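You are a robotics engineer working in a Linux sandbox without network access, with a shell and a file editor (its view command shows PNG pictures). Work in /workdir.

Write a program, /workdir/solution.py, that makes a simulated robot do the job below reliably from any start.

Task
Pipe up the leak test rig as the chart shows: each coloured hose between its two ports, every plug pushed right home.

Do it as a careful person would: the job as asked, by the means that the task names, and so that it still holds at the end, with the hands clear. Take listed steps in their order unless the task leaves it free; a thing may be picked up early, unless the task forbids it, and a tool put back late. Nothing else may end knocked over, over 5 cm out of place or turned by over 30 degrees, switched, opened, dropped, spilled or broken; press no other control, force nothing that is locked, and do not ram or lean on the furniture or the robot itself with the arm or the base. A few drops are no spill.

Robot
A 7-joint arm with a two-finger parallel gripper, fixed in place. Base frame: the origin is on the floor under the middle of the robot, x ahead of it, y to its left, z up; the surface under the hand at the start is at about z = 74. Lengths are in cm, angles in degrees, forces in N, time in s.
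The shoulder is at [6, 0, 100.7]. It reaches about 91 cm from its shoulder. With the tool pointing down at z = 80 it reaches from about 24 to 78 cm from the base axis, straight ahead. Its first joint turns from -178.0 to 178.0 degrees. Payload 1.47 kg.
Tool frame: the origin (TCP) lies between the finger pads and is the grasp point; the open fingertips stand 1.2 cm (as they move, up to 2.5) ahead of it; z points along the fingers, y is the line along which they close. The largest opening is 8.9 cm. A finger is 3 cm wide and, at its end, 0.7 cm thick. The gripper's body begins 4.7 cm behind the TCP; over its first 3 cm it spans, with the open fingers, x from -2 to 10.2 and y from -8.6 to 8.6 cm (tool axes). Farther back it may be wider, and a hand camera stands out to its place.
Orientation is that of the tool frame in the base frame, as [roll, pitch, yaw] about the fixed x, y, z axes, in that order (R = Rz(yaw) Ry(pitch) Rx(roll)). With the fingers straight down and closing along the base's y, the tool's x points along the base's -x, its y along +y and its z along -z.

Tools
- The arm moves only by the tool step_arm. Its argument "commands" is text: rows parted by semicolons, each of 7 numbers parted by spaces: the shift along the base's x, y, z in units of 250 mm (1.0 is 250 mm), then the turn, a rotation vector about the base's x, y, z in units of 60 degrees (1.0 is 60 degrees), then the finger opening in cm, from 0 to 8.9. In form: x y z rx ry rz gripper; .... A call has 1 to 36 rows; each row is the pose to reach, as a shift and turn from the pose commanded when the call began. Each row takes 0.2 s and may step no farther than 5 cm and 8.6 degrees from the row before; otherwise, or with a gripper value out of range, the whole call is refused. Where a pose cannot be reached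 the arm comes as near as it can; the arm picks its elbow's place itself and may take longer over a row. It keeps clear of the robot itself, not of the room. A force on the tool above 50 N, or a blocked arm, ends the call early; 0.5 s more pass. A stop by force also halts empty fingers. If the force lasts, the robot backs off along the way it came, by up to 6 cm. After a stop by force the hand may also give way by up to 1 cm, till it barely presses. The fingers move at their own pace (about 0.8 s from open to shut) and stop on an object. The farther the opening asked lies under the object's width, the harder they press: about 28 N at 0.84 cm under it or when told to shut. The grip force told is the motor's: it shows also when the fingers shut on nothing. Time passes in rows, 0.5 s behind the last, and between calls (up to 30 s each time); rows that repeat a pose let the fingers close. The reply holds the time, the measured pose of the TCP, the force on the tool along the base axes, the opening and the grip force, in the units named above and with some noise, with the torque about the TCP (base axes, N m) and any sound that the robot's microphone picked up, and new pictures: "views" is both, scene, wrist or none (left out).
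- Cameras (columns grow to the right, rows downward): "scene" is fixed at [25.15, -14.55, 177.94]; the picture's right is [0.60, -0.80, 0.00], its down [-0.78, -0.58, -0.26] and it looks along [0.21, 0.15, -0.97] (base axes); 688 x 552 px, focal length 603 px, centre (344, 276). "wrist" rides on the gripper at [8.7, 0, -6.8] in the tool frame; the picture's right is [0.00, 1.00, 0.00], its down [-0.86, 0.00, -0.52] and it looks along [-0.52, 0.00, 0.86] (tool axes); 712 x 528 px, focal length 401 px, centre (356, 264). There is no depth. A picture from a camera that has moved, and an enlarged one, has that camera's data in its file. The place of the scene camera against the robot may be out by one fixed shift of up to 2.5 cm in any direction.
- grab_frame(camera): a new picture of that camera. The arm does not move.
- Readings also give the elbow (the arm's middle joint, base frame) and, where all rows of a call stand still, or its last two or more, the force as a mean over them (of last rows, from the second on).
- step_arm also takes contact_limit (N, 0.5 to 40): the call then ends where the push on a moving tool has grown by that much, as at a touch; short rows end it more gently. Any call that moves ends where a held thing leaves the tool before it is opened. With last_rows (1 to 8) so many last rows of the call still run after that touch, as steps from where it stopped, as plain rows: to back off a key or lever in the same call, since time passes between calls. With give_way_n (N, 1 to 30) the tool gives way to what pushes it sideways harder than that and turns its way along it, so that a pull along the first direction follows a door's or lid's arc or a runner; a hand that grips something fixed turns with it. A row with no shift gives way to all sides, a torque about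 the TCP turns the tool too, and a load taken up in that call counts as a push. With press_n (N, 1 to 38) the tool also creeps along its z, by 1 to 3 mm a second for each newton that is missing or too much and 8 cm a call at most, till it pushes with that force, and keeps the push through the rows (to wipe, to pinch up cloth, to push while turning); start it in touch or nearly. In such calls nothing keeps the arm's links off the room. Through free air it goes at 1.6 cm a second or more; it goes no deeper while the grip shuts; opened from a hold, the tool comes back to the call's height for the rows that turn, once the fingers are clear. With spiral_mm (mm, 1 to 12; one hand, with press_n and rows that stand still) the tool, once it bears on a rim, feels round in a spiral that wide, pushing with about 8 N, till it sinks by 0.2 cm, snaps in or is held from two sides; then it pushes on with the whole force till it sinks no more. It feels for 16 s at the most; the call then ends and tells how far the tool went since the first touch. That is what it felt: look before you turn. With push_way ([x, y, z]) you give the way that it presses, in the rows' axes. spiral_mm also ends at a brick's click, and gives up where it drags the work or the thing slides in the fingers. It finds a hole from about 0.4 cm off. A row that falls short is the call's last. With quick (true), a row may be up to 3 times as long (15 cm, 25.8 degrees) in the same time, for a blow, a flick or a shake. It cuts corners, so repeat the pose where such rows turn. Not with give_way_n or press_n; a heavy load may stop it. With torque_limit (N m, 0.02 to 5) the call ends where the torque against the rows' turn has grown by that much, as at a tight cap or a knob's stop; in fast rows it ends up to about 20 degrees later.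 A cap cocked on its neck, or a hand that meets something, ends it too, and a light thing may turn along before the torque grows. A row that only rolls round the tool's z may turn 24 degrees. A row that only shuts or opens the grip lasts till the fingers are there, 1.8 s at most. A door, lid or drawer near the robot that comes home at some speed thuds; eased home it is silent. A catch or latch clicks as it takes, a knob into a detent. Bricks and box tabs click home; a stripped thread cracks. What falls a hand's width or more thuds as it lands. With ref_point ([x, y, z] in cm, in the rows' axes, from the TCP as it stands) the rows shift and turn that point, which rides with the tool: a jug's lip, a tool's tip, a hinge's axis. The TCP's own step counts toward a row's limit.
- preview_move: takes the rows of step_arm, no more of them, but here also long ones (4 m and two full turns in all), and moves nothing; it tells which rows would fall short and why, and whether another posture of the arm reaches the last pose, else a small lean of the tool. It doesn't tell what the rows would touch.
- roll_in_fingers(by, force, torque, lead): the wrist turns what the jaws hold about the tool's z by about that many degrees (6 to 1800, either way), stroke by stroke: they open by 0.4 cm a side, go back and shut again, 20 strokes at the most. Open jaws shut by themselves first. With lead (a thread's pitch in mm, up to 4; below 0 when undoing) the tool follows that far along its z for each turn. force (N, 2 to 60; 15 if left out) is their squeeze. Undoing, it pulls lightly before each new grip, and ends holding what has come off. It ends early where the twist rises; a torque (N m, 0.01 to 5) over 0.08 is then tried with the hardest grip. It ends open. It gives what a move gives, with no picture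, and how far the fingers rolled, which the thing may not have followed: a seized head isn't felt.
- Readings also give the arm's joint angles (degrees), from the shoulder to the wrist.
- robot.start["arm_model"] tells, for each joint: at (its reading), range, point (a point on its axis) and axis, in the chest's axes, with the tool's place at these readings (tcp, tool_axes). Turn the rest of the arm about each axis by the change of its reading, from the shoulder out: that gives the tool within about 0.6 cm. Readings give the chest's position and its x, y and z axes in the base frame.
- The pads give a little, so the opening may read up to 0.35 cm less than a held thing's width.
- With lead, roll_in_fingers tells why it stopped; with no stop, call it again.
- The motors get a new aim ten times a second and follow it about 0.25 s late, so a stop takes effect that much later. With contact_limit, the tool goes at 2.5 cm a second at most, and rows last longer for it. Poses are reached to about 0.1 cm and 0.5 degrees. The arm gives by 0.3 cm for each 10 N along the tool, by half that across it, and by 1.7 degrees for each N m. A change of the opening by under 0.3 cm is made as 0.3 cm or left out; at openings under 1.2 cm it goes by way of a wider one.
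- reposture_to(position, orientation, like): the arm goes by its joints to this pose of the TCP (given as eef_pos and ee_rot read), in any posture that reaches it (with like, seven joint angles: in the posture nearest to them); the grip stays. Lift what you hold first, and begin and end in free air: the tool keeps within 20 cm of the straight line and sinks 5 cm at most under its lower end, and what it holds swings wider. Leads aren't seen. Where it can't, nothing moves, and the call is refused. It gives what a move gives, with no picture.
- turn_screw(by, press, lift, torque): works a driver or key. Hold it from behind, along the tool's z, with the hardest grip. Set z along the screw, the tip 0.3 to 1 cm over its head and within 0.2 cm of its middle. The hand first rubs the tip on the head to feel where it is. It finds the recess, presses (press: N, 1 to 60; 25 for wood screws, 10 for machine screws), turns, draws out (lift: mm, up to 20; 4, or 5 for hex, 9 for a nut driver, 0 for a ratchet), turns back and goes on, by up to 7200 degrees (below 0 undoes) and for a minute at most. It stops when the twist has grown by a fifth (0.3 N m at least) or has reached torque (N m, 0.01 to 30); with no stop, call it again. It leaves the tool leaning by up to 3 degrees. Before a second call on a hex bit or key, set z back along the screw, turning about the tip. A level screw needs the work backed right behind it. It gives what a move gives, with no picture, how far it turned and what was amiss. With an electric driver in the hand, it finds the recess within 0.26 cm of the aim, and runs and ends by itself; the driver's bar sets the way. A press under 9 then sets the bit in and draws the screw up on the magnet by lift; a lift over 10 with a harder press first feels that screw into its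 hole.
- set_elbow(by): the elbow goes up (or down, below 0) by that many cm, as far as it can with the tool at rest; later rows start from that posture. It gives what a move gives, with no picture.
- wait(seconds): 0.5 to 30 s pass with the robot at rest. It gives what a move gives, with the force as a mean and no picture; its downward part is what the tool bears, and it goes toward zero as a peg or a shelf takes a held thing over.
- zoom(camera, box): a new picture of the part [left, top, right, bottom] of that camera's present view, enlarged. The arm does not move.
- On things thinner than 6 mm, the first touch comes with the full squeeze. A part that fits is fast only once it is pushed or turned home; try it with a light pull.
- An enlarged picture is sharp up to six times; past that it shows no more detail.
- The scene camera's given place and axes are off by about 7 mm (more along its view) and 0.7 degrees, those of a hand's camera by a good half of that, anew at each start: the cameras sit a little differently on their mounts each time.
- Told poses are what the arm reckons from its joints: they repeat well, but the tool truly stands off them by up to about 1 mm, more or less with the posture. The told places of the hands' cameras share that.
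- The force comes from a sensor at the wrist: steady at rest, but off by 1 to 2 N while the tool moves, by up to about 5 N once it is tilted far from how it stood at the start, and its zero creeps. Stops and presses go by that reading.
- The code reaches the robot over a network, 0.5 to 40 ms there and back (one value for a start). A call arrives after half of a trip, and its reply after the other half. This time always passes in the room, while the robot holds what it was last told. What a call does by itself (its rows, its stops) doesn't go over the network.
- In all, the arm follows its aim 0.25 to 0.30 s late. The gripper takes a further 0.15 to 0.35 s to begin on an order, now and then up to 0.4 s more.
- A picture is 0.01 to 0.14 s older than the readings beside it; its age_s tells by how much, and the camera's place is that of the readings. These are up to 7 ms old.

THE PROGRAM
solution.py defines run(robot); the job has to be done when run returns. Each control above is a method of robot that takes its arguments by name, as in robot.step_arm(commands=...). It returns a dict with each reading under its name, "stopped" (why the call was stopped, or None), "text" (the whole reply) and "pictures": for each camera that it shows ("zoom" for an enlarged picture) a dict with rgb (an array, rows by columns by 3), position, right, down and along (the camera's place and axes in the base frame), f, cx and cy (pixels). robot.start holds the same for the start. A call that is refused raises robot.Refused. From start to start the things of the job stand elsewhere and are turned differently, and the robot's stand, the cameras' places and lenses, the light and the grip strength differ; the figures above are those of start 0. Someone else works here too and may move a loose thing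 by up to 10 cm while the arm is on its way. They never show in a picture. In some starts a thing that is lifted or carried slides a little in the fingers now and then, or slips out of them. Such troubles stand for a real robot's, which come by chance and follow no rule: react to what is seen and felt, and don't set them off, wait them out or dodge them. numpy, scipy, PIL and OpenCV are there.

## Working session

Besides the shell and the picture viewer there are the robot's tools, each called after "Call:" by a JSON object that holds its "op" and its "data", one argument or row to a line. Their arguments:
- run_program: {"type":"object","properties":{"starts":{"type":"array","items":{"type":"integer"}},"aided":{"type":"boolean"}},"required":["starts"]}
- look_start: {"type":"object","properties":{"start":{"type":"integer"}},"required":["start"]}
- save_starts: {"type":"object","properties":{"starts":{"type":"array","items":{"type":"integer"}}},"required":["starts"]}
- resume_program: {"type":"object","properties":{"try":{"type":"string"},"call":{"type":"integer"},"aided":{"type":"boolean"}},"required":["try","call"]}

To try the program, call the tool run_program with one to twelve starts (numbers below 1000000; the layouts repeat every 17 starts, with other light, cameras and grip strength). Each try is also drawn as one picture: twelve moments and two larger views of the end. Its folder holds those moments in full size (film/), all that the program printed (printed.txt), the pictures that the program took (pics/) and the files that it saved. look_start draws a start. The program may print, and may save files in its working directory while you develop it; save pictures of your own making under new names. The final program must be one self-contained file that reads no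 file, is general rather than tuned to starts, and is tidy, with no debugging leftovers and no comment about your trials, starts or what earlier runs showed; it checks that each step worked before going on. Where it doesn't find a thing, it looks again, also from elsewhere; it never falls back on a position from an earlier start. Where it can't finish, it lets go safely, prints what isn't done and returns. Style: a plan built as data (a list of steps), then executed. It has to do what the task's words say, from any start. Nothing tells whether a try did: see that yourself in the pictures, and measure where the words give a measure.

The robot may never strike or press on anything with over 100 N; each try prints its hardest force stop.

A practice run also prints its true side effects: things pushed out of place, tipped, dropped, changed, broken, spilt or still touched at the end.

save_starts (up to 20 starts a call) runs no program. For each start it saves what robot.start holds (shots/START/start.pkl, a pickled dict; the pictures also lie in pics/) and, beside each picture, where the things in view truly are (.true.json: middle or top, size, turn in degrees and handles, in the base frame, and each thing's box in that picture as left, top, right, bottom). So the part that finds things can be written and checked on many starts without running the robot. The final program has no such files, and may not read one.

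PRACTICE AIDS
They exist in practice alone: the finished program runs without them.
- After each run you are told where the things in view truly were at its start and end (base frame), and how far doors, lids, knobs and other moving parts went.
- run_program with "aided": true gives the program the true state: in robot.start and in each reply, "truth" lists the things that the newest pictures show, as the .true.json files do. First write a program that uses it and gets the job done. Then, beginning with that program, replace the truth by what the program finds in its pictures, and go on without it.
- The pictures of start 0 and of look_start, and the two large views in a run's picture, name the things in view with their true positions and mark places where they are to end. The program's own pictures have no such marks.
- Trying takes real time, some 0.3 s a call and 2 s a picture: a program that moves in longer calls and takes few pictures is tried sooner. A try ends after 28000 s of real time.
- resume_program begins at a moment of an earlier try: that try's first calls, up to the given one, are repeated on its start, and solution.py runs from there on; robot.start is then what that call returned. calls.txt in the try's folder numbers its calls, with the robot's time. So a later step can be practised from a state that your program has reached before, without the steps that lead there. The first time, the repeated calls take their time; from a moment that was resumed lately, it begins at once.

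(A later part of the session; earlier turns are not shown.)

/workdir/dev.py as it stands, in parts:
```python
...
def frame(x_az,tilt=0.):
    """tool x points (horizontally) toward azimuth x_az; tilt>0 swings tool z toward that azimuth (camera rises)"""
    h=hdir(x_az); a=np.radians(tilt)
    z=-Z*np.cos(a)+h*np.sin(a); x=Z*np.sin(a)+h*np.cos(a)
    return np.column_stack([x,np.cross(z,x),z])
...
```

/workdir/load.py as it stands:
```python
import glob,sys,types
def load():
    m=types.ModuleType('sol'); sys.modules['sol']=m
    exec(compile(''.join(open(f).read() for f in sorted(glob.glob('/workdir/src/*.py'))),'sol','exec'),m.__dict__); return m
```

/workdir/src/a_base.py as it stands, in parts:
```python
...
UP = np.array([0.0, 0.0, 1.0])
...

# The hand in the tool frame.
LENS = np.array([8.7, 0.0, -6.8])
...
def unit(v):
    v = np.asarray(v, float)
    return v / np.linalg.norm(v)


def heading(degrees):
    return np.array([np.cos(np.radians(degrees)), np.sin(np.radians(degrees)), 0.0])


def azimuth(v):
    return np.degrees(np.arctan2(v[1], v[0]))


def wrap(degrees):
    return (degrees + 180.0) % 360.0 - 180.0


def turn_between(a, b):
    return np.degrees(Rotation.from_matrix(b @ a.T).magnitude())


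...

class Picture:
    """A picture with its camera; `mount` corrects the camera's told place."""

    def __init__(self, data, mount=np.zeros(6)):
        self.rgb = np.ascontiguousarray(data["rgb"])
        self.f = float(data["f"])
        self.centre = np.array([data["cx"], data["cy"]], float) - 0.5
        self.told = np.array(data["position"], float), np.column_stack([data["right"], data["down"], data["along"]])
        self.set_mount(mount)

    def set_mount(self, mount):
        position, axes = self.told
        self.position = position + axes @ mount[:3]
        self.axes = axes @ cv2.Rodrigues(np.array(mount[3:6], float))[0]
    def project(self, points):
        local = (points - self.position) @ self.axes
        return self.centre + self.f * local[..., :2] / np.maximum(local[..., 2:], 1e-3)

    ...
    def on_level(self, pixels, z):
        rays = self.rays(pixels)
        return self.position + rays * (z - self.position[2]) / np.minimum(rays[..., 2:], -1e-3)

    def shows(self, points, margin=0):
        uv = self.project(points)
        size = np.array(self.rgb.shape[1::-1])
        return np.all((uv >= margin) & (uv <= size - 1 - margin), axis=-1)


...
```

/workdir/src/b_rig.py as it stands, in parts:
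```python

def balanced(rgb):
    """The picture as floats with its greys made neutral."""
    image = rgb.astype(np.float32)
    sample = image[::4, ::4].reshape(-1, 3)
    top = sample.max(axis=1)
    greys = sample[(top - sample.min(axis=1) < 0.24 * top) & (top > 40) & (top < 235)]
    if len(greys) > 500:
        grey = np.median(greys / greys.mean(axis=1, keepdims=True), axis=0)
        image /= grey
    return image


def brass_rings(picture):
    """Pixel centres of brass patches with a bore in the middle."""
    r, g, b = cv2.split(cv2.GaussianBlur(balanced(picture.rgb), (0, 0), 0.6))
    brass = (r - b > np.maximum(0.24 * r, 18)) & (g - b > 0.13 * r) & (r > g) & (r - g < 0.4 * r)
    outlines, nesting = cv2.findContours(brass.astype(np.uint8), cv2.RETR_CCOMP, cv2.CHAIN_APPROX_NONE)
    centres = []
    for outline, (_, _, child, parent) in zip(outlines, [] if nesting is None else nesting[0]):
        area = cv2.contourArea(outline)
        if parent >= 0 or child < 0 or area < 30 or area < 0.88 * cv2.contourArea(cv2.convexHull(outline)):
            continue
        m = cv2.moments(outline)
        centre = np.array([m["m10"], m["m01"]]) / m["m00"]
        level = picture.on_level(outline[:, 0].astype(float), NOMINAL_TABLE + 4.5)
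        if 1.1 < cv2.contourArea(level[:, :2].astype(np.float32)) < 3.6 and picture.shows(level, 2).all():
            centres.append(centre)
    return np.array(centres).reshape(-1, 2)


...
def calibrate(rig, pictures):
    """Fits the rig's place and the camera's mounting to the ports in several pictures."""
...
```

View /workdir/my/sheet.png

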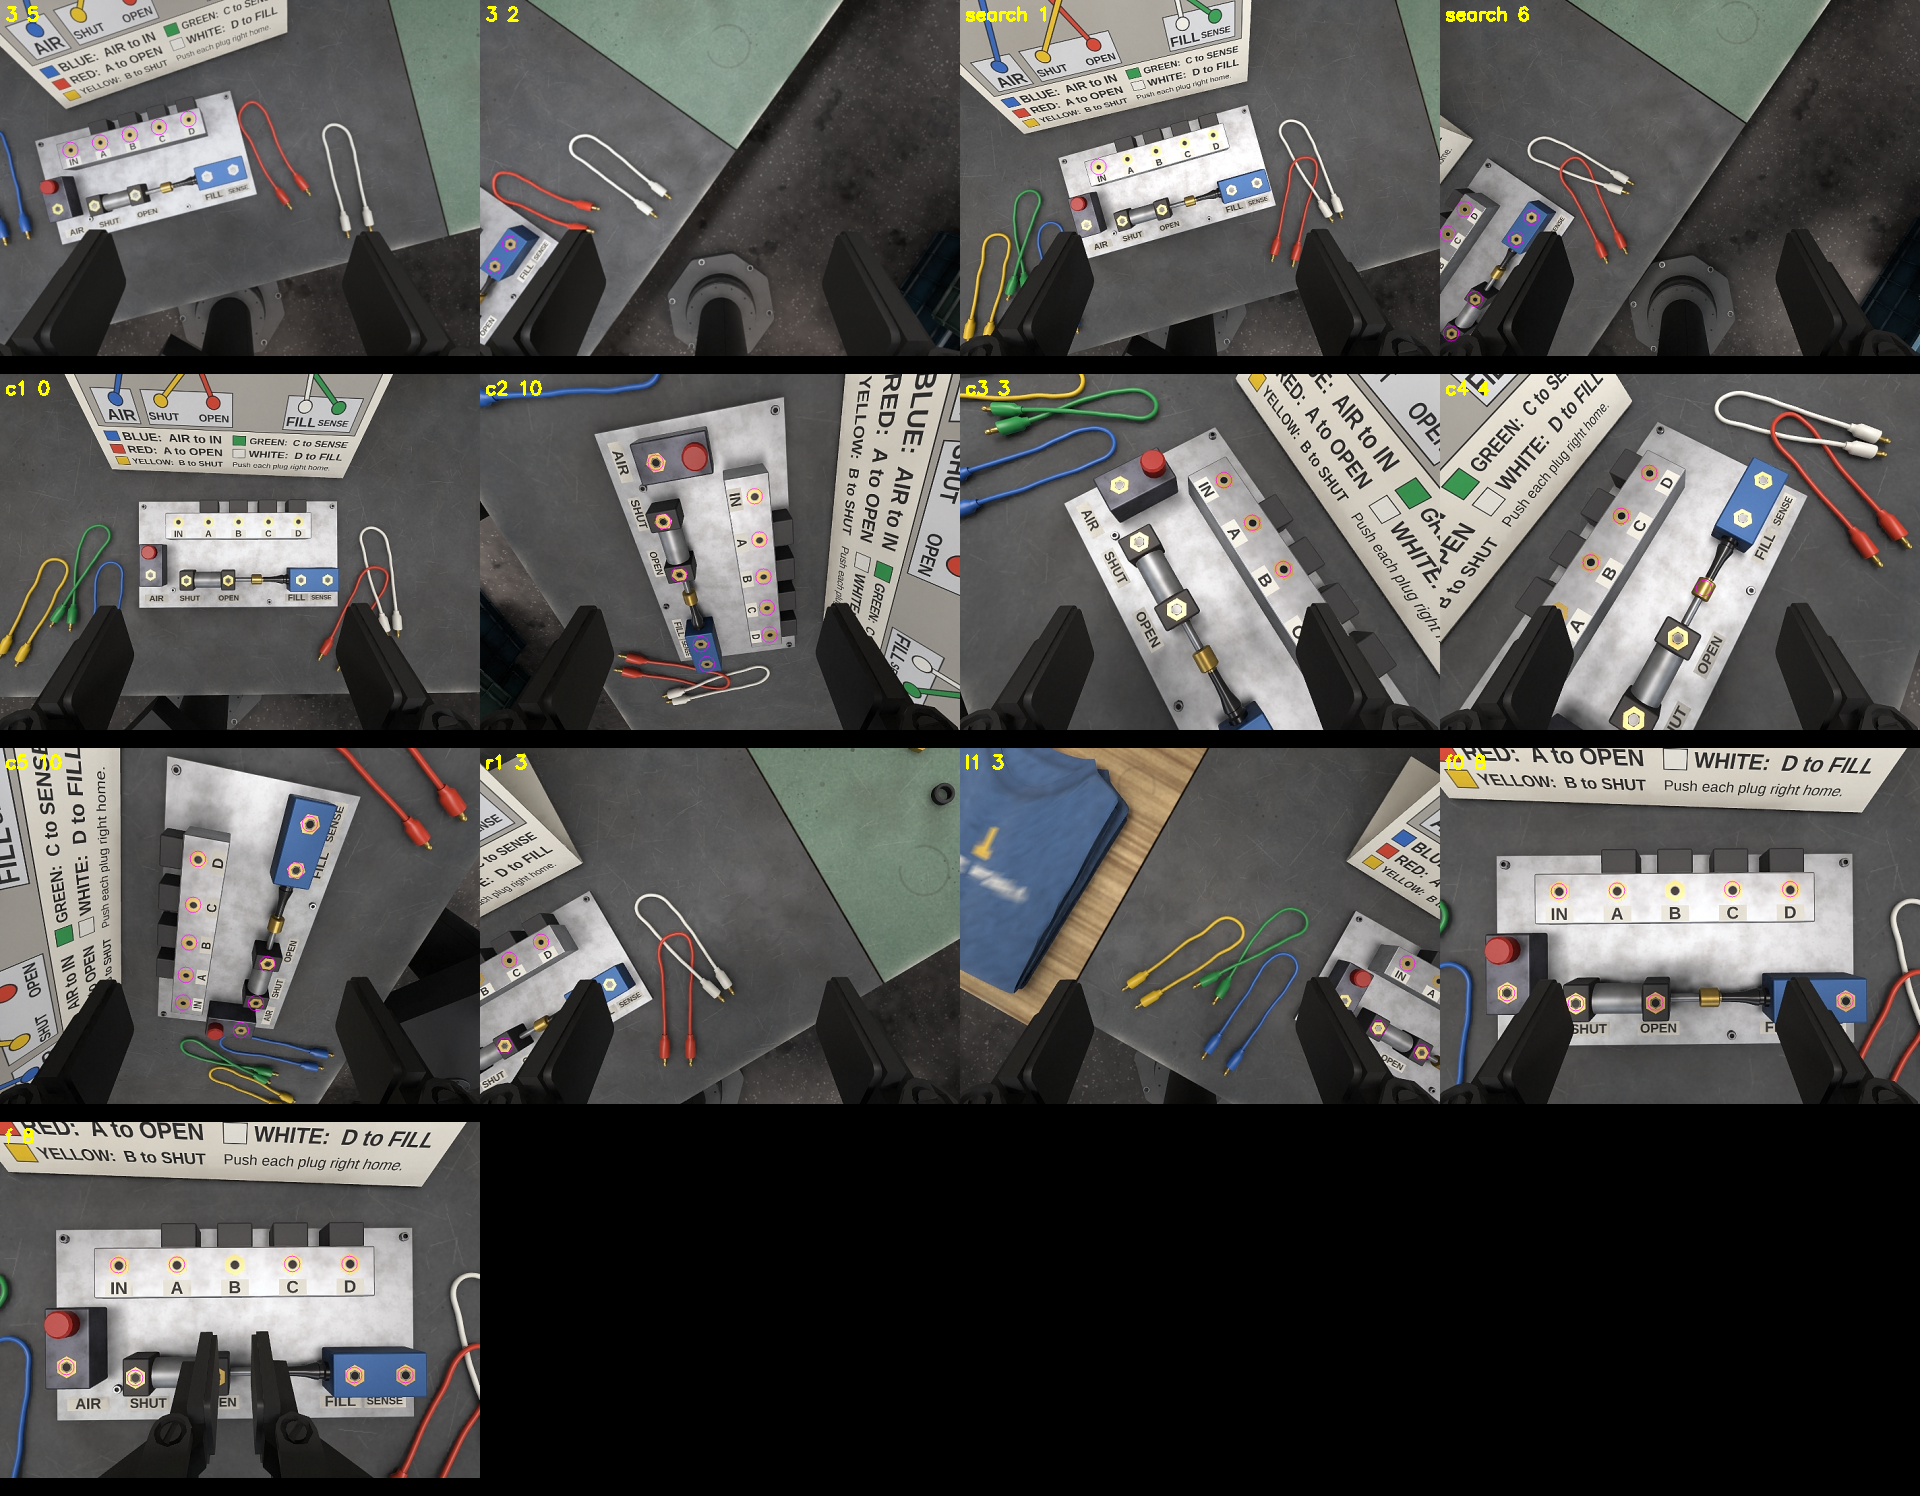

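```bash
cd /workdir; python3 - <<'EOF'
s=open('src/b_rig.py').read()
old=s[s.index('def balanced'):s.index('def brass_rings')]
s=s.replace(old,'')
s=s.replace("cv2.split(cv2.GaussianBlur(balanced(picture.rgb), (0, 0), 0.6))","cv2.split(picture.image)")
s=s.replace("brass = (r - b > np.maximum(0.24 * r, 18)) & (g - b > 0.13 * r) & (r > g) & (r - g < 0.4 * r)","brass = (r - b > np.clip(0.24 * r, 18, 40)) & (g - b > 0.11 * r) & (r > 0.93 * g) & (r - g < 0.4 * r)")
open('src/b_rig.py','w').write(s)
s=open('src/a_base.py').read()
s=s.replace('''class Picture:
    """A picture with its camera; `mount` corrects the camera's told place."""

    def __init__(self, data, mount=np.zeros(6)):
        self.rgb = np.ascontiguousarray(data["rgb"])
''','''def colour_cast(rgb):
    """The channel gains that the picture's grey things show."""
    sample = rgb[::4, ::4].reshape(-1, 3).astype(np.float32)
    top = sample.max(axis=1)
    greys = sample[(top - sample.min(axis=1) < 0.24 * top) & (top > 45) & (top < 235)]
    if len(greys) < 500:
        return np.ones(3, np.float32)
    return np.median(greys / greys.mean(axis=1, keepdims=True), axis=0)


class Picture:
    """A picture with its camera; `mount` corrects the camera's told place."""

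    def __init__(self, data, mount=np.zeros(6), cast=None):
        self.cast = colour_cast(data["rgb"]) if cast is None else cast
        self.image = cv2.GaussianBlur(data["rgb"].astype(np.float32) / self.cast, (0, 0), 0.6)
        self.size = np.array(self.image.shape[1::-1])
        self.layers = {}
''')
s=s.replace('''        size = np.array(self.rgb.shape[1::-1])
        return np.all((uv >= margin) & (uv <= size - 1 - margin), axis=-1)
''','''        return np.all((uv >= margin) & (uv <= self.size - 1 - margin), axis=-1)

    def share(self, colour):
        """How far each pixel has this colour, 0 to 1."""
        if colour not in self.layers:
            hue, saturation, value = cv2.split(cv2.cvtColor(self.image, cv2.COLOR_RGB2HSV))
            if colour == "white":
                dull = value[(saturation < 0.2) & (value > 40)]
                table = np.percentile(dull, 25) if dull.size else 80.0
                layer = ramp(saturation, 0.24, 0.16) * ramp(value, 1.4 * table, 1.8 * table)
            else:
                middle, width, least = HUES[colour]
                layer = ramp(np.abs(wrap(hue - middle)), 1.4 * width, width)
                layer *= ramp(saturation, least - 0.1, least) * ramp(value, 22, 40)
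            self.layers[colour] = layer
        return self.layers[colour]

    def contrast(self, colour):
        """A layer that drops where a thing of this colour ends."""
        if ("contrast", colour) not in self.layers:
            r, g, b = cv2.split(self.image)
            warm = np.minimum(r, 1.3 * g) - b
            layer = {"blue": b - r, "green": g - np.maximum(r, b), "red": r - g, "yellow": warm, "brass": warm,
                     "white": np.minimum(np.minimum(r, g), b) - 0.5 * np.abs(r - b)}[colour]
            self.layers["contrast", colour] = np.sqrt(np.maximum(layer, 0) + 25)
        return self.layers["contrast", colour]
''')
s=s.replace('''def turn_between''','''def ramp(x, zero, one):
    return np.clip((x - zero) / (one - zero), 0, 1)


def sample(layer, pixels, outside=0.0):
    return ndimage.map_coordinates(layer, [pixels[..., 1], pixels[..., 0]], order=1, cval=outside)


def turn_between''')
s=s.replace('''# The hand in the tool frame.''','''# Hue, its spread and the least saturation.
HUES = {"blue": (218, 14, 0.42), "green": (136, 24, 0.44), "red": (6, 11, 0.46),
        "yellow": (47.5, 6, 0.58), "brass": (40, 12, 0.38)}

# A plug along its axis, from its middle towards its tip.
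TIP, FACE, SHOULDER, TAIL = 2.4, 0.9, -1.5, -2.45
BODY_RADIUS, STEM_RADIUS = 0.75, 0.28

# The hand in the tool frame.''')
open('src/a_base.py','w').write(s)
EOF
cat > src/c_plug.py <<'EOF'


class Plug:
    def __init__(self, colour, middle, axis, score=0.0):
        self.colour, self.middle, self.axis, self.score = colour, np.array(middle, float), unit(axis), score

    def at(self, along):
        return self.middle + along * self.axis


def probes(alongs, acrosses, body, brass):
    """Points beside a plug's axis, with the weight of its own colour and of brass there."""
    n = len(alongs) * len(acrosses)
    return [(s, t, body / n, brass / n) for s in alongs for t in acrosses]


LIKENESS = np.array(
    probes([-1.3, -0.8, -0.3, 0.2, 0.6], [-0.52, 0, 0.52], 0.56, 0) + probes([-2.0, -2.8, -3.4], [0], 0.16, 0)
    + probes([-1.1, -0.3, 0.5], [-1.05, 1.05], -0.3, 0) + probes([-2.5, -3.1], [-0.75, 0.75], -0.16, 0)
    + probes([1.5, 1.8, 2.1], [0], 0, 0.28) + probes([1.55, 2.0], [-0.62, 0.62], -0.2, -0.1)
    + probes([2.9, 3.3], [0], -0.06, -0.14))


def likeness(picture, colour, middles, axes):
    """How much the picture looks like a plug at each of these poses, up to 1."""
    across = np.cross(axes, middles - picture.position)
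    across /= np.linalg.norm(across, axis=-1, keepdims=True) + 1e-9
    points = middles[..., None, :] + LIKENESS[:, :1] * axes[..., None, :] + LIKENESS[:, 1:2] * across[..., None, :]
    pixels = picture.project(points)
    return (sample(picture.share(colour), pixels) @ LIKENESS[:, 2]
            + sample(picture.share("brass"), pixels) @ LIKENESS[:, 3])


def thick_spots(picture, colour, z):
    """Pixels amid patches of this colour that are about as wide as a plug."""
    mask = cv2.morphologyEx((picture.share(colour) > 0.5).astype(np.uint8), cv2.MORPH_CLOSE, np.ones((3, 3)))
    radius = cv2.GaussianBlur(cv2.distanceTransform(mask, cv2.DIST_L2, 5), (0, 0), 1.2)
    rows, columns = np.nonzero((radius > 2) & (radius >= cv2.dilate(radius, np.ones((5, 5))) - 0.3))
    pixels = np.column_stack([columns, rows]).astype(float)
    scale = picture.f / ((picture.on_level(pixels, z) - picture.position) @ picture.axes[:, 2])
    size = radius[rows, columns] / scale
    near_brass = cv2.distanceTransform((picture.share("brass") < 0.5).astype(np.uint8), cv2.DIST_L2, 3)
    good = (size > 0.4) & (size < 1.5) & (near_brass[rows, columns] / scale < 3.5)
    spots = []
    for i in sorted(np.flatnonzero(good), key=lambda i: abs(size[i] - 0.75)):
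        if len(spots) < 40 and all(np.linalg.norm(pixels[i] - other) > 0.6 * scale[i] for other in spots):
            spots.append(pixels[i])
    return spots


def outline(picture, middle, axis):
    """Points on a plug's outline as the camera sees it, their outward normals, and which are brass."""
    sight = unit(middle - picture.position)
    across = unit(np.cross(axis, sight))
    ahead = unit(axis - (axis @ sight) * sight)
    depth = np.cross(axis, across)
    rows = []
    for side in (-across, across):
        rows += [(s * axis + BODY_RADIUS * side, side, False) for s in np.linspace(SHOULDER + 0.2, FACE - 0.3, 6)]
        rows += [(-1.7 * axis + 0.62 * side, unit(side - 0.65 * ahead), False), (-2.2 * axis + 0.455 * side, side, False)]
        rim = [FACE * axis + 0.5 * side + k * 0.41 * depth for k in (-1, 1)]
        rows += [(max(rim, key=lambda p: unit(middle + p - picture.position) @ ahead), ahead, False)] * 2
        rows += [(s * axis + STEM_RADIUS * side, side, True) for s in (1.35, 1.6)]
    for normal in (ahead, unit(ahead + 0.7 * across), unit(ahead - 0.7 * across)):
        rows.append(((TIP - STEM_RADIUS) * axis + STEM_RADIUS * normal, normal, True))
    points, normals, brass = map(np.array, zip(*rows))
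    return middle + points, normals, brass


def find_edges(picture, plug, reach):
    """Near each outline point, the pixel where the plug's colour ends; and its normal and weight."""
    points, normals, brass = outline(picture, plug.middle, plug.axis)
    offsets = np.linspace(-reach, reach, 25)
    pixels = picture.project(points[:, None] + offsets[:, None] * normals[:, None])
    profile = np.where(brass[:, None], sample(picture.contrast("brass"), pixels, 5.0),
                       sample(picture.contrast(plug.colour), pixels, 5.0))
    drop = -ndimage.gaussian_filter1d(profile, 1.2, axis=1, order=1, mode="nearest")
    drop = np.maximum(drop * np.exp(-0.5 * (offsets / reach) ** 2), 0)
    peak = np.where(drop > 0.6 * drop.max(axis=1, keepdims=True), drop, 0) + 1e-9
    shift = peak @ offsets / peak.sum(axis=1)
    edges = picture.project(points + shift[:, None] * normals)
    way = pixels[:, -1] - pixels[:, 0]
    way /= np.linalg.norm(way, axis=1, keepdims=True) + 1e-9
    fall = profile[:, :8].max(axis=1) - profile[:, -8:].min(axis=1)
    return edges, way, ramp(fall, 0.4, 2.0) * picture.shows(points, 4)


def fit_plug(guess, pictures, stiffness, frame=np.eye(3), reaches=(0.4, 0.25, 0.16)):
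    """Fits a plug's outline to the pictures; `stiffness` holds its middle and axis to the guess along `frame`."""
    def moved(x):
        return Plug(guess.colour, guess.middle + frame @ x[:3], guess.axis + frame @ x[3:])

    def misfit(x, found):
        trial, errors = moved(x), [x * stiffness, [10 * guess.axis @ frame @ x[3:]]]
        for picture, (edges, way, weight) in zip(pictures, found):
            points = outline(picture, trial.middle, trial.axis)[0]
            scale = picture.f / np.linalg.norm(trial.middle - picture.position)
            gap = np.sum((picture.project(points) - edges) * way, axis=1) / (0.5 + 0.012 * scale)
            errors.append(weight * np.sign(gap) * np.sqrt(2 * np.log1p(gap ** 2 / 2)))
        return np.concatenate(errors)

    x = np.zeros(6)
    for reach in reaches:
        found = [find_edges(picture, moved(x), reach) for picture in pictures]
        x = least_squares(misfit, x, args=(found,), max_nfev=8, x_scale=0.1).x
    plug = moved(x)
    plug.score = float(np.mean([likeness(p, plug.colour, plug.middle, plug.axis) for p in pictures]))
    return plug


AXES = np.array([np.cos(np.radians(dip)) * heading(side) - np.sin(np.radians(dip)) * UP
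                 for dip, gap in ((0, 12), (22, 15), (-22, 20), (45, 20), (68, 36), (88, 360))
                 for side in range(0, 360, gap)])


def find_plugs(pictures, colour, table, least=0.55):
    """Loose plugs of this colour, likeliest first; one picture finds only those that lie flat on the table."""
    heights = np.array([0.75, 1.3, 2.0, 2.8, 3.6, 4.4, 5.2, 6.1, 7.0, 8.0, 9.2, -0.3, -1.5, -3.0, -4.5, -6.0])
    heights, axes = (heights, AXES) if len(pictures) > 1 else (heights[:1], AXES[AXES[:, 2] == 0])
    guesses = []
    for picture in pictures:
        for pixel in thick_spots(picture, colour, table + 1.5):
            spots = np.array([picture.on_level(pixel, table + h) for h in heights])
            votes = sum(sample(other.share(colour), other.project(spots)) > 0.5 for other in pictures)
            spots = spots[votes >= min(2, len(pictures))]
            if not len(spots):
                continue
            middles = spots[:, None, None] + np.array([-0.1, 0.35, 0.8])[:, None, None] * axes
            scores = np.sort([likeness(other, colour, middles, np.broadcast_to(axes, middles.shape))
                              for other in pictures], axis=0)[-2:].mean(axis=0)
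            scores -= 0.04 * np.abs(axes[:, 2])
            best = np.unravel_index(scores.argmax(), scores.shape)
            guesses.append(Plug(colour, middles[best], axes[best[2]], scores[best]))
    stiffness = np.array([1, 1, 1, 2, 2, 2] if len(pictures) > 1 else [1, 1, 50, 2, 2, 100], float)
    plugs, tried = [], []
    for guess in sorted(guesses, key=lambda g: -g.score):
        if guess.score < least - 0.12 or len(tried) >= 6 or any(np.linalg.norm(guess.at(-0.3) - p.at(-0.3)) < 1.3 for p in tried):
            continue
        scores = [likeness(p, colour, guess.middle, guess.axis) for p in pictures]
        plug = fit_plug(guess, [p for p, s in zip(pictures, scores) if s >= min(0.45, sorted(scores)[-2:][0])], stiffness)
        if plug.score > least and all(np.linalg.norm(plug.at(-0.3) - p.at(-0.3)) > 1.2 for p in plugs):
            plugs.append(plug)
        tried.append(plug)
    return sorted(plugs, key=lambda p: -p.score)
EOF
cat > t3.py <<'EOF'
from load import load; S=load()
import pickle,numpy as np,time,cv2,json,glob
for s in (0,2,4,8,10,13,14,15):
    L=pickle.load(open(f'runs/009_start{s}/log.pkl','rb')); P=[S.Picture(d) for d in L if d['tag'][0]=='c']
    rig=[r for r in map(S.match_rig,P) if r][0]; rig,m=S.calibrate(rig,P)
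    print(s,[len(S.brass_rings(p)) for p in P],np.round(rig.origin,2))
    T={(t['name'],tuple(t['centre'])):t for d in L for t in d['truth']}
    Q={d['tag']:S.Picture(d,m) for d in L}
    for col in ('blue','green','yellow','red','white'):
        z='l' if col in('blue','green','yellow') else 'r'
        pics=[Q[k] for k in (z+'1',z+'2','c1') if k in Q]; t=time.time()
        out=S.find_plugs(pics,col,rig.table); t=time.time()-t
        tt=[x for x in T.values() if x['name']==col+' hose plug']; txt=''
        for p in out:
            b=min(tt,key=lambda x:np.linalg.norm(x['centre']-p.middle)); e=p.middle-b['centre']
            txt+=f" [{p.score:.2f} e{np.round(e,1)} yaw{S.wrap(S.azimuth(p.axis)-b['yaw']+90):.0f} dip{-np.degrees(np.arcsin(p.axis[2])):.0f}/{90-b['tilt']}]"
        print('  ',col[0],len(pics),f'{t:.1f}s',txt)
EOF
python3 t3.py
```

```text
0 [10, 9, 6, 6, 10] [55.48 -2.1  74.03]
   b 3 0.9s  [1.00 e[-0.1 -0.   0.3] yaw0 dip0/0] [0.99 e[-2.6  1.8 -5. ] yaw-1 dip-2/0] [0.67 e[1.3 1.5 3.7] yaw-25 dip-47/0]
   g 3 0.6s  [0.98 e[-0.   0.   0.2] yaw2 dip2/0] [0.98 e[-0.9 -1.8 -5.3] yaw1 dip3/0] [0.97 e[-0.   0.1  0.3] yaw-2 dip-11/0]
   y 3 0.8s  [1.00 e[-0.1 -0.1  0.3] yaw-0 dip2/0] [1.00 e[-0.1  0.   0.2] yaw-0 dip2/0] [0.70 e[ 35.  -25.9   1.4] yaw-151 dip65/0]
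   r 3 0.4s  [1.00 e[-0.1  0.   0.3] yaw-1 dip-1/0] [0.86 e[-0.1  0.1  0.3] yaw-1 dip1/0]
   w 3 4.1s  [1.00 e[-0.1  0.1  0.4] yaw-0 dip-3/0] [1.00 e[-0.1  0.2  0.2] yaw-1 dip-3/0] [0.89 e[-0.  -0.  -0.9] yaw0 dip2/0] [0.57 e[10.9 36.9  2.5] yaw-67 dip22/0] [0.55 e[10.9 34.1  3.7] yaw109 dip-6/0]
2 [10, 10, 6, 6, 10] [54.99 44.8  73.95]
   b 3 0.8s  [0.93 e[-0.  -0.1  0.1] yaw1 dip0/0] [0.77 e[-0.  -0.   0.1] yaw1 dip0/0]
   g 3 0.7s  [0.99 e[0.  0.  0.3] yaw0 dip5/0] [0.98 e[0.  0.  0.3] yaw1 dip5/0] [0.82 e[0.  0.9 2.2] yaw-0 dip7/0]
   y 3 1.0s  [1.00 e[ 0.  -0.   0.2] yaw-1 dip3/0] [0.99 e[-0.  -0.1  0. ] yaw-0 dip0/0] [0.73 e[30.7 13.   1.4] yaw143 dip43/0]
   r 3 0.6s  [1.00 e[ 0.  -0.1  0.1] yaw0 dip-0/0] [0.95 e[ 0.1 -0.1  0.2] yaw-0 dip0/0]
   w 3 2.9s  [0.95 e[-0.   0.   0.1] yaw0 dip-1/0] [0.95 e[ 0.  -0.   0.1] yaw0 dip-1/0] [0.56 e[-17.    3.3   0.2] yaw-30 dip1/0]
4 [8, 10, 5, 6, 10] [47.93 37.72 74.04]
   b 3 1.0s  [0.98 e[0.1 0.  0.4] yaw-0 dip1/0] [0.97 e[0.  0.  0.4] yaw-0 dip-1/0]
   g 3 0.6s  [0.90 e[ 0.  -0.1  0.3] yaw0 dip-0/0] [0.86 e[ 0.  -0.1  0.3] yaw1 dip-2/0] [0.73 e[0.2 1.7 0.5] yaw-164 dip-6/0]
   y 3 1.1s  [0.99 e[ 0.1 -0.2  0.2] yaw-0 dip1/0] [0.86 e[ 0.1 -0.1  0.2] yaw0 dip2/1]
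   r 3 0.8s  [0.95 e[0.  0.  0.1] yaw0 dip2/2] [0.95 e[-0.  -0.1  0.5] yaw-1 dip3/0] [0.74 e[ 0.9  1.2 -5.2] yaw0 dip0/2]
   w 3 3.2s  [1.00 e[ 0.1 -0.1  0.3] yaw1 dip2/0] [0.99 e[ 0.1 -0.   0.3] yaw1 dip2/0] [0.65 e[-22.5  32.4   4.1] yaw52 dip19/0] [0.55 e[-24.5  34.6   3.2] yaw-115 dip24/0]
8 [10, 10, 6, 6, 10] [47.85 44.84 73.97]
   b 2 0.3s  [0.98 e[-0.   0.1  0.2] yaw0 dip-1/0] [0.98 e[-0.  -0.   0.2] yaw-1 dip-0/0]
   g 2 0.3s  [0.96 e[ 0.  -0.1  0.2] yaw0 dip-1/0] [0.95 e[ 0.1 -0.   0.2] yaw1 dip-0/0]
   y 2 0.4s  [0.98 e[-0.  0.  0.] yaw0 dip0/1] [0.65 e[-0.6  0.8 -7.1] yaw-3 dip-7/3] [0.58 e[16.7  5.5  0.8] yaw-130 dip70/1]
   r 3 0.6s  [0.94 e[-0.  -0.1  0.1] yaw-175 dip-11/-7] [0.92 e[-0.  -0.   0.2] yaw180 dip-0/0] [0.88 e[ 0.3 -0.7  3.2] yaw-169 dip-31/-7]
   w 3 3.1s  [0.98 e[-0.  -0.1  0.1] yaw1 dip3/0] [0.97 e[ 0.1 -0.1  0.1] yaw0 dip3/1] [0.67 e[-28.2  28.    3.5] yaw30 dip17/1] [0.56 e[-30.2  29.9   1.8] yaw-141 dip26/1]
10 [10, 9, 6, 6, 9] [44.27 41.23 73.96]
   b 2 0.3s  [1.00 e[-0.1 -0.   0.1] yaw-1 dip-1/0] [0.86 e[-0.2 -0.1  0.2] yaw0 dip0/0]
   g 2 0.0s 
   y 2 0.4s  [1.00 e[-0.2 -0.1  0.2] yaw-0 dip0/0] [0.87 e[-1.6 -0.2 -6.1] yaw4 dip-8/0] [0.76 e[34.5 14.   1.3] yaw-172 dip63/0]
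   r 2 0.3s  [1.00 e[-0.2 -0.1  0.1] yaw-0 dip0/0] [1.00 e[-0.2 -0.1  0. ] yaw1 dip2/3]
   w 2 1.3s  [0.98 e[-0.2  0.   0.2] yaw1 dip-0/0] [0.98 e[-0.2 -0.   0.2] yaw1 dip0/0] [0.63 e[-35.6  20.5  -6.7] yaw163 dip11/0] [0.55 e[-34.7  21.1   3.7] yaw126 dip29/0]
13 [10, 10, 6, 6, 10] [47.84 44.68 73.98]
   b 2 0.2s  [1.00 e[-0.2 -0.   0.1] yaw1 dip0/0]
   g 2 0.4s  [0.95 e[-0.1 -0.1  0.1] yaw0 dip-0/0] [0.85 e[-0.  -0.1  0.1] yaw1 dip-1/0] [0.65 e[ 0.5  0.7 -6.2] yaw-3 dip2/0]
   y 2 0.4s  [1.00 e[-0.1 -0.1  0.1] yaw0 dip1/0] [1.00 e[-0.2 -0.2  0.1] yaw-0 dip1/0] [0.66 e[30.  14.2  2. ] yaw118 dip85/0]
   r 3 1.0s  [1.00 e[-0.1 -0.1  0.1] yaw0 dip0/0] [1.00 e[-0.1 -0.1  0.1] yaw-0 dip3/3] [0.76 e[ 0.3  0.2 -1.4] yaw-2 dip25/3]
   w 3 4.7s  [1.00 e[-0.1 -0.1  0.2] yaw0 dip5/0] [0.91 e[ 0.5 -0.2  1.7] yaw0 dip6/0] [0.88 e[-0.1 -0.1  0.2] yaw-0 dip2/0] [0.85 e[0.5 0.  2. ] yaw0 dip8/0] [0.68 e[-9.3 23.4  3.7] yaw107 dip10/0] [0.60 e[-11.2  25.2   3.1] yaw-59 dip30/0]
14 [7, 10, 4, 7, 11] [51.45 34.21 73.78]
   b 2 0.0s 
   g 2 0.3s  [0.94 e[-0.1  0.2  0.1] yaw179 dip1/0] [0.89 e[-0.   0.1  0.1] yaw178 dip-6/-8]
   y 2 0.4s  [0.97 e[0.  0.2 0.2] yaw0 dip1/0] [0.85 e[-0.   0.1  0.2] yaw-0 dip2/0] [0.55 e[37.7 11.3  0.9] yaw-171 dip61/0]
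   r 2 0.5s  [0.95 e[-0.2  0.1 -0. ] yaw-0 dip1/0] [0.62 e[-1.6  0.4 -6.9] yaw-2 dip-3/0] [0.61 e[-3.2 -0.1 -6. ] yaw7 dip-39/0]
   w 2 1.2s  [0.98 e[-0.2 -0.  -0.2] yaw0 dip0/0] [0.89 e[0.7 0.2 2.9] yaw-3 dip14/2] [0.88 e[-0.1  0.  -0.2] yaw-0 dip1/2]
15 [10, 10, 6, 6, 10] [54.93 37.72 73.98]
   b 3 1.2s  [1.00 e[-0.1 -0.   0.2] yaw-1 dip1/0] [1.00 e[-0.1 -0.   0.2] yaw-1 dip1/0]
   g 3 0.8s  [0.97 e[-0.1  0.   0.1] yaw0 dip-0/0] [0.96 e[-0.1 -0.1  0. ] yaw-0 dip0/0] [0.83 e[0.1 0.5 1.8] yaw0 dip7/0]
   y 3 1.0s  [1.00 e[0.  0.  0.1] yaw-0 dip-1/0] [1.00 e[-0.   0.   0.2] yaw-0 dip-1/0] [0.61 e[34.  -3.9  1.4] yaw133 dip63/0]
   r 2 0.3s  [1.00 e[-0.1 -0.   0.1] yaw-0 dip-1/0] [1.00 e[-0.1  0.   0. ] yaw-0 dip1/2]
   w 2 1.6s  [1.00 e[-0.1 -0.   0. ] yaw-0 dip-0/0] [0.61 e[-17.3  28.2   3.2] yaw-107 dip30/0] [0.61 e[1.3 0.3 5.5] yaw-6 dip20/0] [0.57 e[-15.   25.7   4.6] yaw64 dip22/0]
```

```bash
cd /workdir; ls; ls runs; nproc; cat load.py; cat src/a_base.py
```

```text
__pycache__
ba0.py
col.py
dev.py
g.py
load.py
my
pics
runs
sheet.py
shots
solution.py
src
start0
t1.py
t2.py
t3.py
002_start15
003_start6
004_start6
005_start6
006_start6
007_start6
009_start0
009_start10
009_start13
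009_start14
009_start15
009_start2
009_start3
009_start4
009_start8
2
import glob,sys,types
def load():
    m=types.ModuleType('sol'); sys.modules['sol']=m
    exec(compile(''.join(open(f).read() for f in sorted(glob.glob('/workdir/src/*.py'))),'sol','exec'),m.__dict__); return m
"""Pipes up the leak test rig: five hoses, ten push-in plugs."""
import itertools

import cv2
import numpy as np
from scipy import ndimage
from scipy.optimize import least_squares
from scipy.spatial.transform import Rotation

UP = np.array([0.0, 0.0, 1.0])

# The rig in its own frame: u to the right, v to the back, w above the table; port B is at u = v = 0.
PORTS = {
    "IN": (-10.0, 0.0, 4.7), "A": (-5.0, 0.0, 4.7), "B": (0.0, 0.0, 4.7),
    "C": (5.0, 0.0, 4.7), "D": (10.0, 0.0, 4.7),
    "AIR": (-14.8, -8.8, 4.3), "SHUT": (-8.8, -9.8, 4.3), "OPEN": (-1.8, -9.8, 4.3),
    "FILL": (10.5, -9.8, 4.3), "SENSE": (15.0, -9.8, 4.3),
}
NOMINAL_TABLE = 74.0

# Hue, its spread and the least saturation.
HUES = {"blue": (218, 14, 0.42), "green": (136, 24, 0.44), "red": (6, 11, 0.46),
        "yellow": (47.5, 6, 0.58), "brass": (40, 12, 0.38)}

# A plug along its axis, from its middle towards its tip.
TIP, FACE, SHOULDER, TAIL = 2.4, 0.9, -1.5, -2.45
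BODY_RADIUS, STEM_RADIUS = 0.75, 0.28

# The hand in the tool frame.
LENS = np.array([8.7, 0.0, -6.8])
LENS_AXIS = np.array([-0.5155, 0.0, 0.8569])


class Trouble(Exception):
    """A step did not work out."""


def unit(v):
    v = np.asarray(v, float)
    return v / np.linalg.norm(v)


def heading(degrees):
    return np.array([np.cos(np.radians(degrees)), np.sin(np.radians(degrees)), 0.0])


def azimuth(v):
    return np.degrees(np.arctan2(v[1], v[0]))


def wrap(degrees):
    return (degrees + 180.0) % 360.0 - 180.0


def ramp(x, zero, one):
    return np.clip((x - zero) / (one - zero), 0, 1)


def sample(layer, pixels, outside=0.0):
    return ndimage.map_coordinates(layer, [pixels[..., 1], pixels[..., 0]], order=1, cval=outside)


def turn_between(a, b):
    return np.degrees(Rotation.from_matrix(b @ a.T).magnitude())


def hand_frame(side, tilt=0.0):
    """Tool axes with the camera towards azimuth `side`; `tilt` swings the fingers that way."""
    h, a = heading(side), np.radians(tilt)
    z = h * np.sin(a) - UP * np.cos(a)
    x = h * np.cos(a) + UP * np.sin(a)
    return np.column_stack([x, np.cross(z, x), z])


def viewpoint(target, side, tilt, distance):
    """The tool pose whose camera looks at `target`."""
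    R = hand_frame(side, tilt)
    return target - R @ (LENS + LENS_AXIS * distance), R


class Kinematics:
    def __init__(self, start):
        model = start["arm_model"]
        self.zero = np.array(model["at"], float)
        self.limits = np.array(model["range"], float)
        self.chest = np.array(start["chest position"], float)
        self.points = np.array(model["point"], float) + self.chest
        self.axes = np.array([unit(a) for a in model["axis"]])
        self.skews = [np.cross(np.eye(3), a) for a in self.axes]
        self.tcp = np.array(model["tcp"], float) + self.chest
        self.tool = Rotation.from_matrix(np.array(model["tool_axes"], float).T).as_matrix()
        self.shoulder = self.points[0]

    def forward(self, q):
        """Tool position and axes, and each joint's point and axis."""
        R, t, points, axes = np.eye(3), np.zeros(3), [], []
        for angle, p, a, K in zip(np.radians(q - self.zero), self.points, self.axes, self.skews):
            points.append(R @ p + t)
            axes.append(R @ a)
            E = np.eye(3) + np.sin(angle) * K + (1 - np.cos(angle)) * K @ K
            t, R = t + R @ (p - E @ p), R @ E
        return R @ self.tcp + t, R @ self.tool, np.array(points), np.array(axes)

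    def solve(self, p, R, seed):
        """Joint angles near `seed` with the elbow high, or None."""
        q = np.array(seed, float)
        low, high = self.limits[:, 0] + 3, self.limits[:, 1] - 3
        low[3], high[3] = 25.0, 165.0
        for i in range(45):
            x, Rq, points, axes = self.forward(q)
            error = np.r_[p - x, 20 * cv2.Rodrigues(R @ Rq.T)[0].ravel()]
            J = np.vstack([np.cross(axes, x - points).T, 20 * axes.T])
            free = ~(((q <= low) & (J.T @ error < 0)) | ((q >= high) & (J.T @ error > 0)))
            J = J * free
            inverse = J.T @ np.linalg.inv(J @ J.T + 0.5 * np.eye(6))
            pull = np.zeros(7)
            pull[2] = -0.4 * np.radians(q[2]) * (i < 20)
            step = np.degrees(inverse @ (error - J @ pull) + pull)
            largest = np.abs(step).max()
            q = np.clip(q + step * min(1.0, 25.0 / (largest + 1e-9)), low, high)
            if largest < 0.05:
                break
        return q if np.linalg.norm(error) < 0.15 and abs(q[2]) < 50 else None

    def posture(self, p, R, near=None):
        """An upright posture for this tool pose, or None if it is out of reach."""
        wrist = p - 24.7 * R[:, 2] - self.shoulder
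        if not 16 < np.linalg.norm(wrist) < 71:
            return None
        bearing = azimuth(wrist)
        roll = -wrap(azimuth(R[:, 1]) + 90 - bearing)
        rolls = [roll] if abs(roll) < 140 else [roll, -roll]
        found = [self.solve(p, R, [bearing, 10, 0, 105, 0, 70, np.clip(r, -165, 165)]) for r in rolls]
        found = [q for q in found if q is not None and abs(q[4]) < 110 and -25 < q[5] < 165]
        ideal = np.zeros(7) if near is None else np.asarray(near)
        return min(found, key=lambda q: abs(q[2]) + 0.1 * abs(q[6] - ideal[6]), default=None)


def colour_cast(rgb):
    """The channel gains that the picture's grey things show."""
    sample = rgb[::4, ::4].reshape(-1, 3).astype(np.float32)
    top = sample.max(axis=1)
    greys = sample[(top - sample.min(axis=1) < 0.24 * top) & (top > 45) & (top < 235)]
    if len(greys) < 500:
        return np.ones(3, np.float32)
    return np.median(greys / greys.mean(axis=1, keepdims=True), axis=0)


class Picture:
    """A picture with its camera; `mount` corrects the camera's told place."""

    def __init__(self, data, mount=np.zeros(6), cast=None):
        self.cast = colour_cast(data["rgb"]) if cast is None else cast
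        self.image = cv2.GaussianBlur(data["rgb"].astype(np.float32) / self.cast, (0, 0), 0.6)
        self.size = np.array(self.image.shape[1::-1])
        self.layers = {}
        self.f = float(data["f"])
        self.centre = np.array([data["cx"], data["cy"]], float) - 0.5
        self.told = np.array(data["position"], float), np.column_stack([data["right"], data["down"], data["along"]])
        self.set_mount(mount)

    def set_mount(self, mount):
        position, axes = self.told
        self.position = position + axes @ mount[:3]
        self.axes = axes @ cv2.Rodrigues(np.array(mount[3:6], float))[0]

    def project(self, points):
        local = (points - self.position) @ self.axes
        return self.centre + self.f * local[..., :2] / np.maximum(local[..., 2:], 1e-3)

    def rays(self, pixels):
        flat = (np.asarray(pixels, float) - self.centre) / self.f
        return flat @ self.axes[:, :2].T + self.axes[:, 2]

    def on_level(self, pixels, z):
        rays = self.rays(pixels)
        return self.position + rays * (z - self.position[2]) / np.minimum(rays[..., 2:], -1e-3)

    def shows(self, points, margin=0):
        uv = self.project(points)
        return np.all((uv >= margin) & (uv <= self.size - 1 - margin), axis=-1)

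    def share(self, colour):
        """How far each pixel has this colour, 0 to 1."""
        if colour not in self.layers:
            hue, saturation, value = cv2.split(cv2.cvtColor(self.image, cv2.COLOR_RGB2HSV))
            if colour == "white":
                dull = value[(saturation < 0.2) & (value > 40)]
                table = np.percentile(dull, 25) if dull.size else 80.0
                layer = ramp(saturation, 0.24, 0.16) * ramp(value, 1.4 * table, 1.8 * table)
            else:
                middle, width, least = HUES[colour]
                layer = ramp(np.abs(wrap(hue - middle)), 1.4 * width, width)
                layer *= ramp(saturation, least - 0.1, least) * ramp(value, 22, 40)
            self.layers[colour] = layer
        return self.layers[colour]

    def contrast(self, colour):
        """A layer that drops where a thing of this colour ends."""
        if ("contrast", colour) not in self.layers:
            r, g, b = cv2.split(self.image)
            warm = np.minimum(r, 1.3 * g) - b
            layer = {"blue": b - r, "green": g - np.maximum(r, b), "red": r - g, "yellow": warm, "brass": warm,
                     "white": np.minimum(np.minimum(r, g), b) - 0.5 * np.abs(r - b)}[colour]
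            self.layers["contrast", colour] = np.sqrt(np.maximum(layer, 0) + 25)
        return self.layers["contrast", colour]


class Arm:
    """Moves and pictures, with the last reading kept."""

    def __init__(self, robot):
        self.robot = robot
        self.kin = Kinematics(robot.start)
        self.mount = np.zeros(6)
        self.jaws = 8.9
        self.take(robot.start)

    def take(self, reply):
        self.reading = reply
        self.p = np.array(reply["eef_pos"], float)
        self.R = Rotation.from_euler("xyz", reply["ee_rot"], degrees=True).as_matrix()
        self.q = np.array(reply["joint angles"], float)
        self.force = np.array(reply["wrist_force"], float)
        self.opening = float(reply["opening"])
        return reply

    def send(self, poses, **options):
        """One call with a row for each (position, axes)."""
        rows = []
        for p, R in poses:
            turn = Rotation.from_matrix(R @ self.R.T).as_rotvec(degrees=True)
            rows.append(" ".join(f"{v:.5f}" for v in (*(p - self.p) / 25, *turn / 60, self.jaws)))
        return self.take(self.robot.step_arm(commands="; ".join(rows), **options))

    def move(self, *targets, step=4.5, turn=8.0, settle=0, **options):
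        """Straight lines through the target poses; returns whether the last was reached."""
        poses, (p0, R0) = [], (self.p, self.R)
        for p, R in targets:
            spin = Rotation.from_matrix(R @ R0.T).as_rotvec()
            n = int(np.ceil(max(np.linalg.norm(p - p0) / step, np.degrees(np.linalg.norm(spin)) / turn, 1e-3)))
            poses += [(p0 + (p - p0) * k / n, Rotation.from_rotvec(spin * k / n).as_matrix() @ R0)
                      for k in range(1, n + 1)]
            p0, R0 = p, R
        poses += poses[-1:] * settle
        for first in range(0, len(poses), 36):
            chunk = poses[first:first + 36]
            self.send(chunk, **options)
            if self.reading["stopped"] or np.linalg.norm(self.p - chunk[-1][0]) > 0.45:
                return False
        return turn_between(self.R, R0) < 3

    def swing(self, p, R):
        """By the joints to an upright posture at this pose."""
        q = self.kin.posture(p, R, self.q)
        if q is None:
            raise Trouble("out of reach")
        angles = Rotation.from_matrix(R).as_euler("xyz", degrees=True)
        self.take(self.robot.reposture_to(position=p.tolist(), orientation=angles.tolist(), like=q.tolist()))

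    def set_jaws(self, opening):
        self.jaws = opening
        self.send([(self.p, self.R)])

    def picture(self):
        return Picture(self.robot.grab_frame(camera="wrist")["pictures"]["wrist"], self.mount)
```

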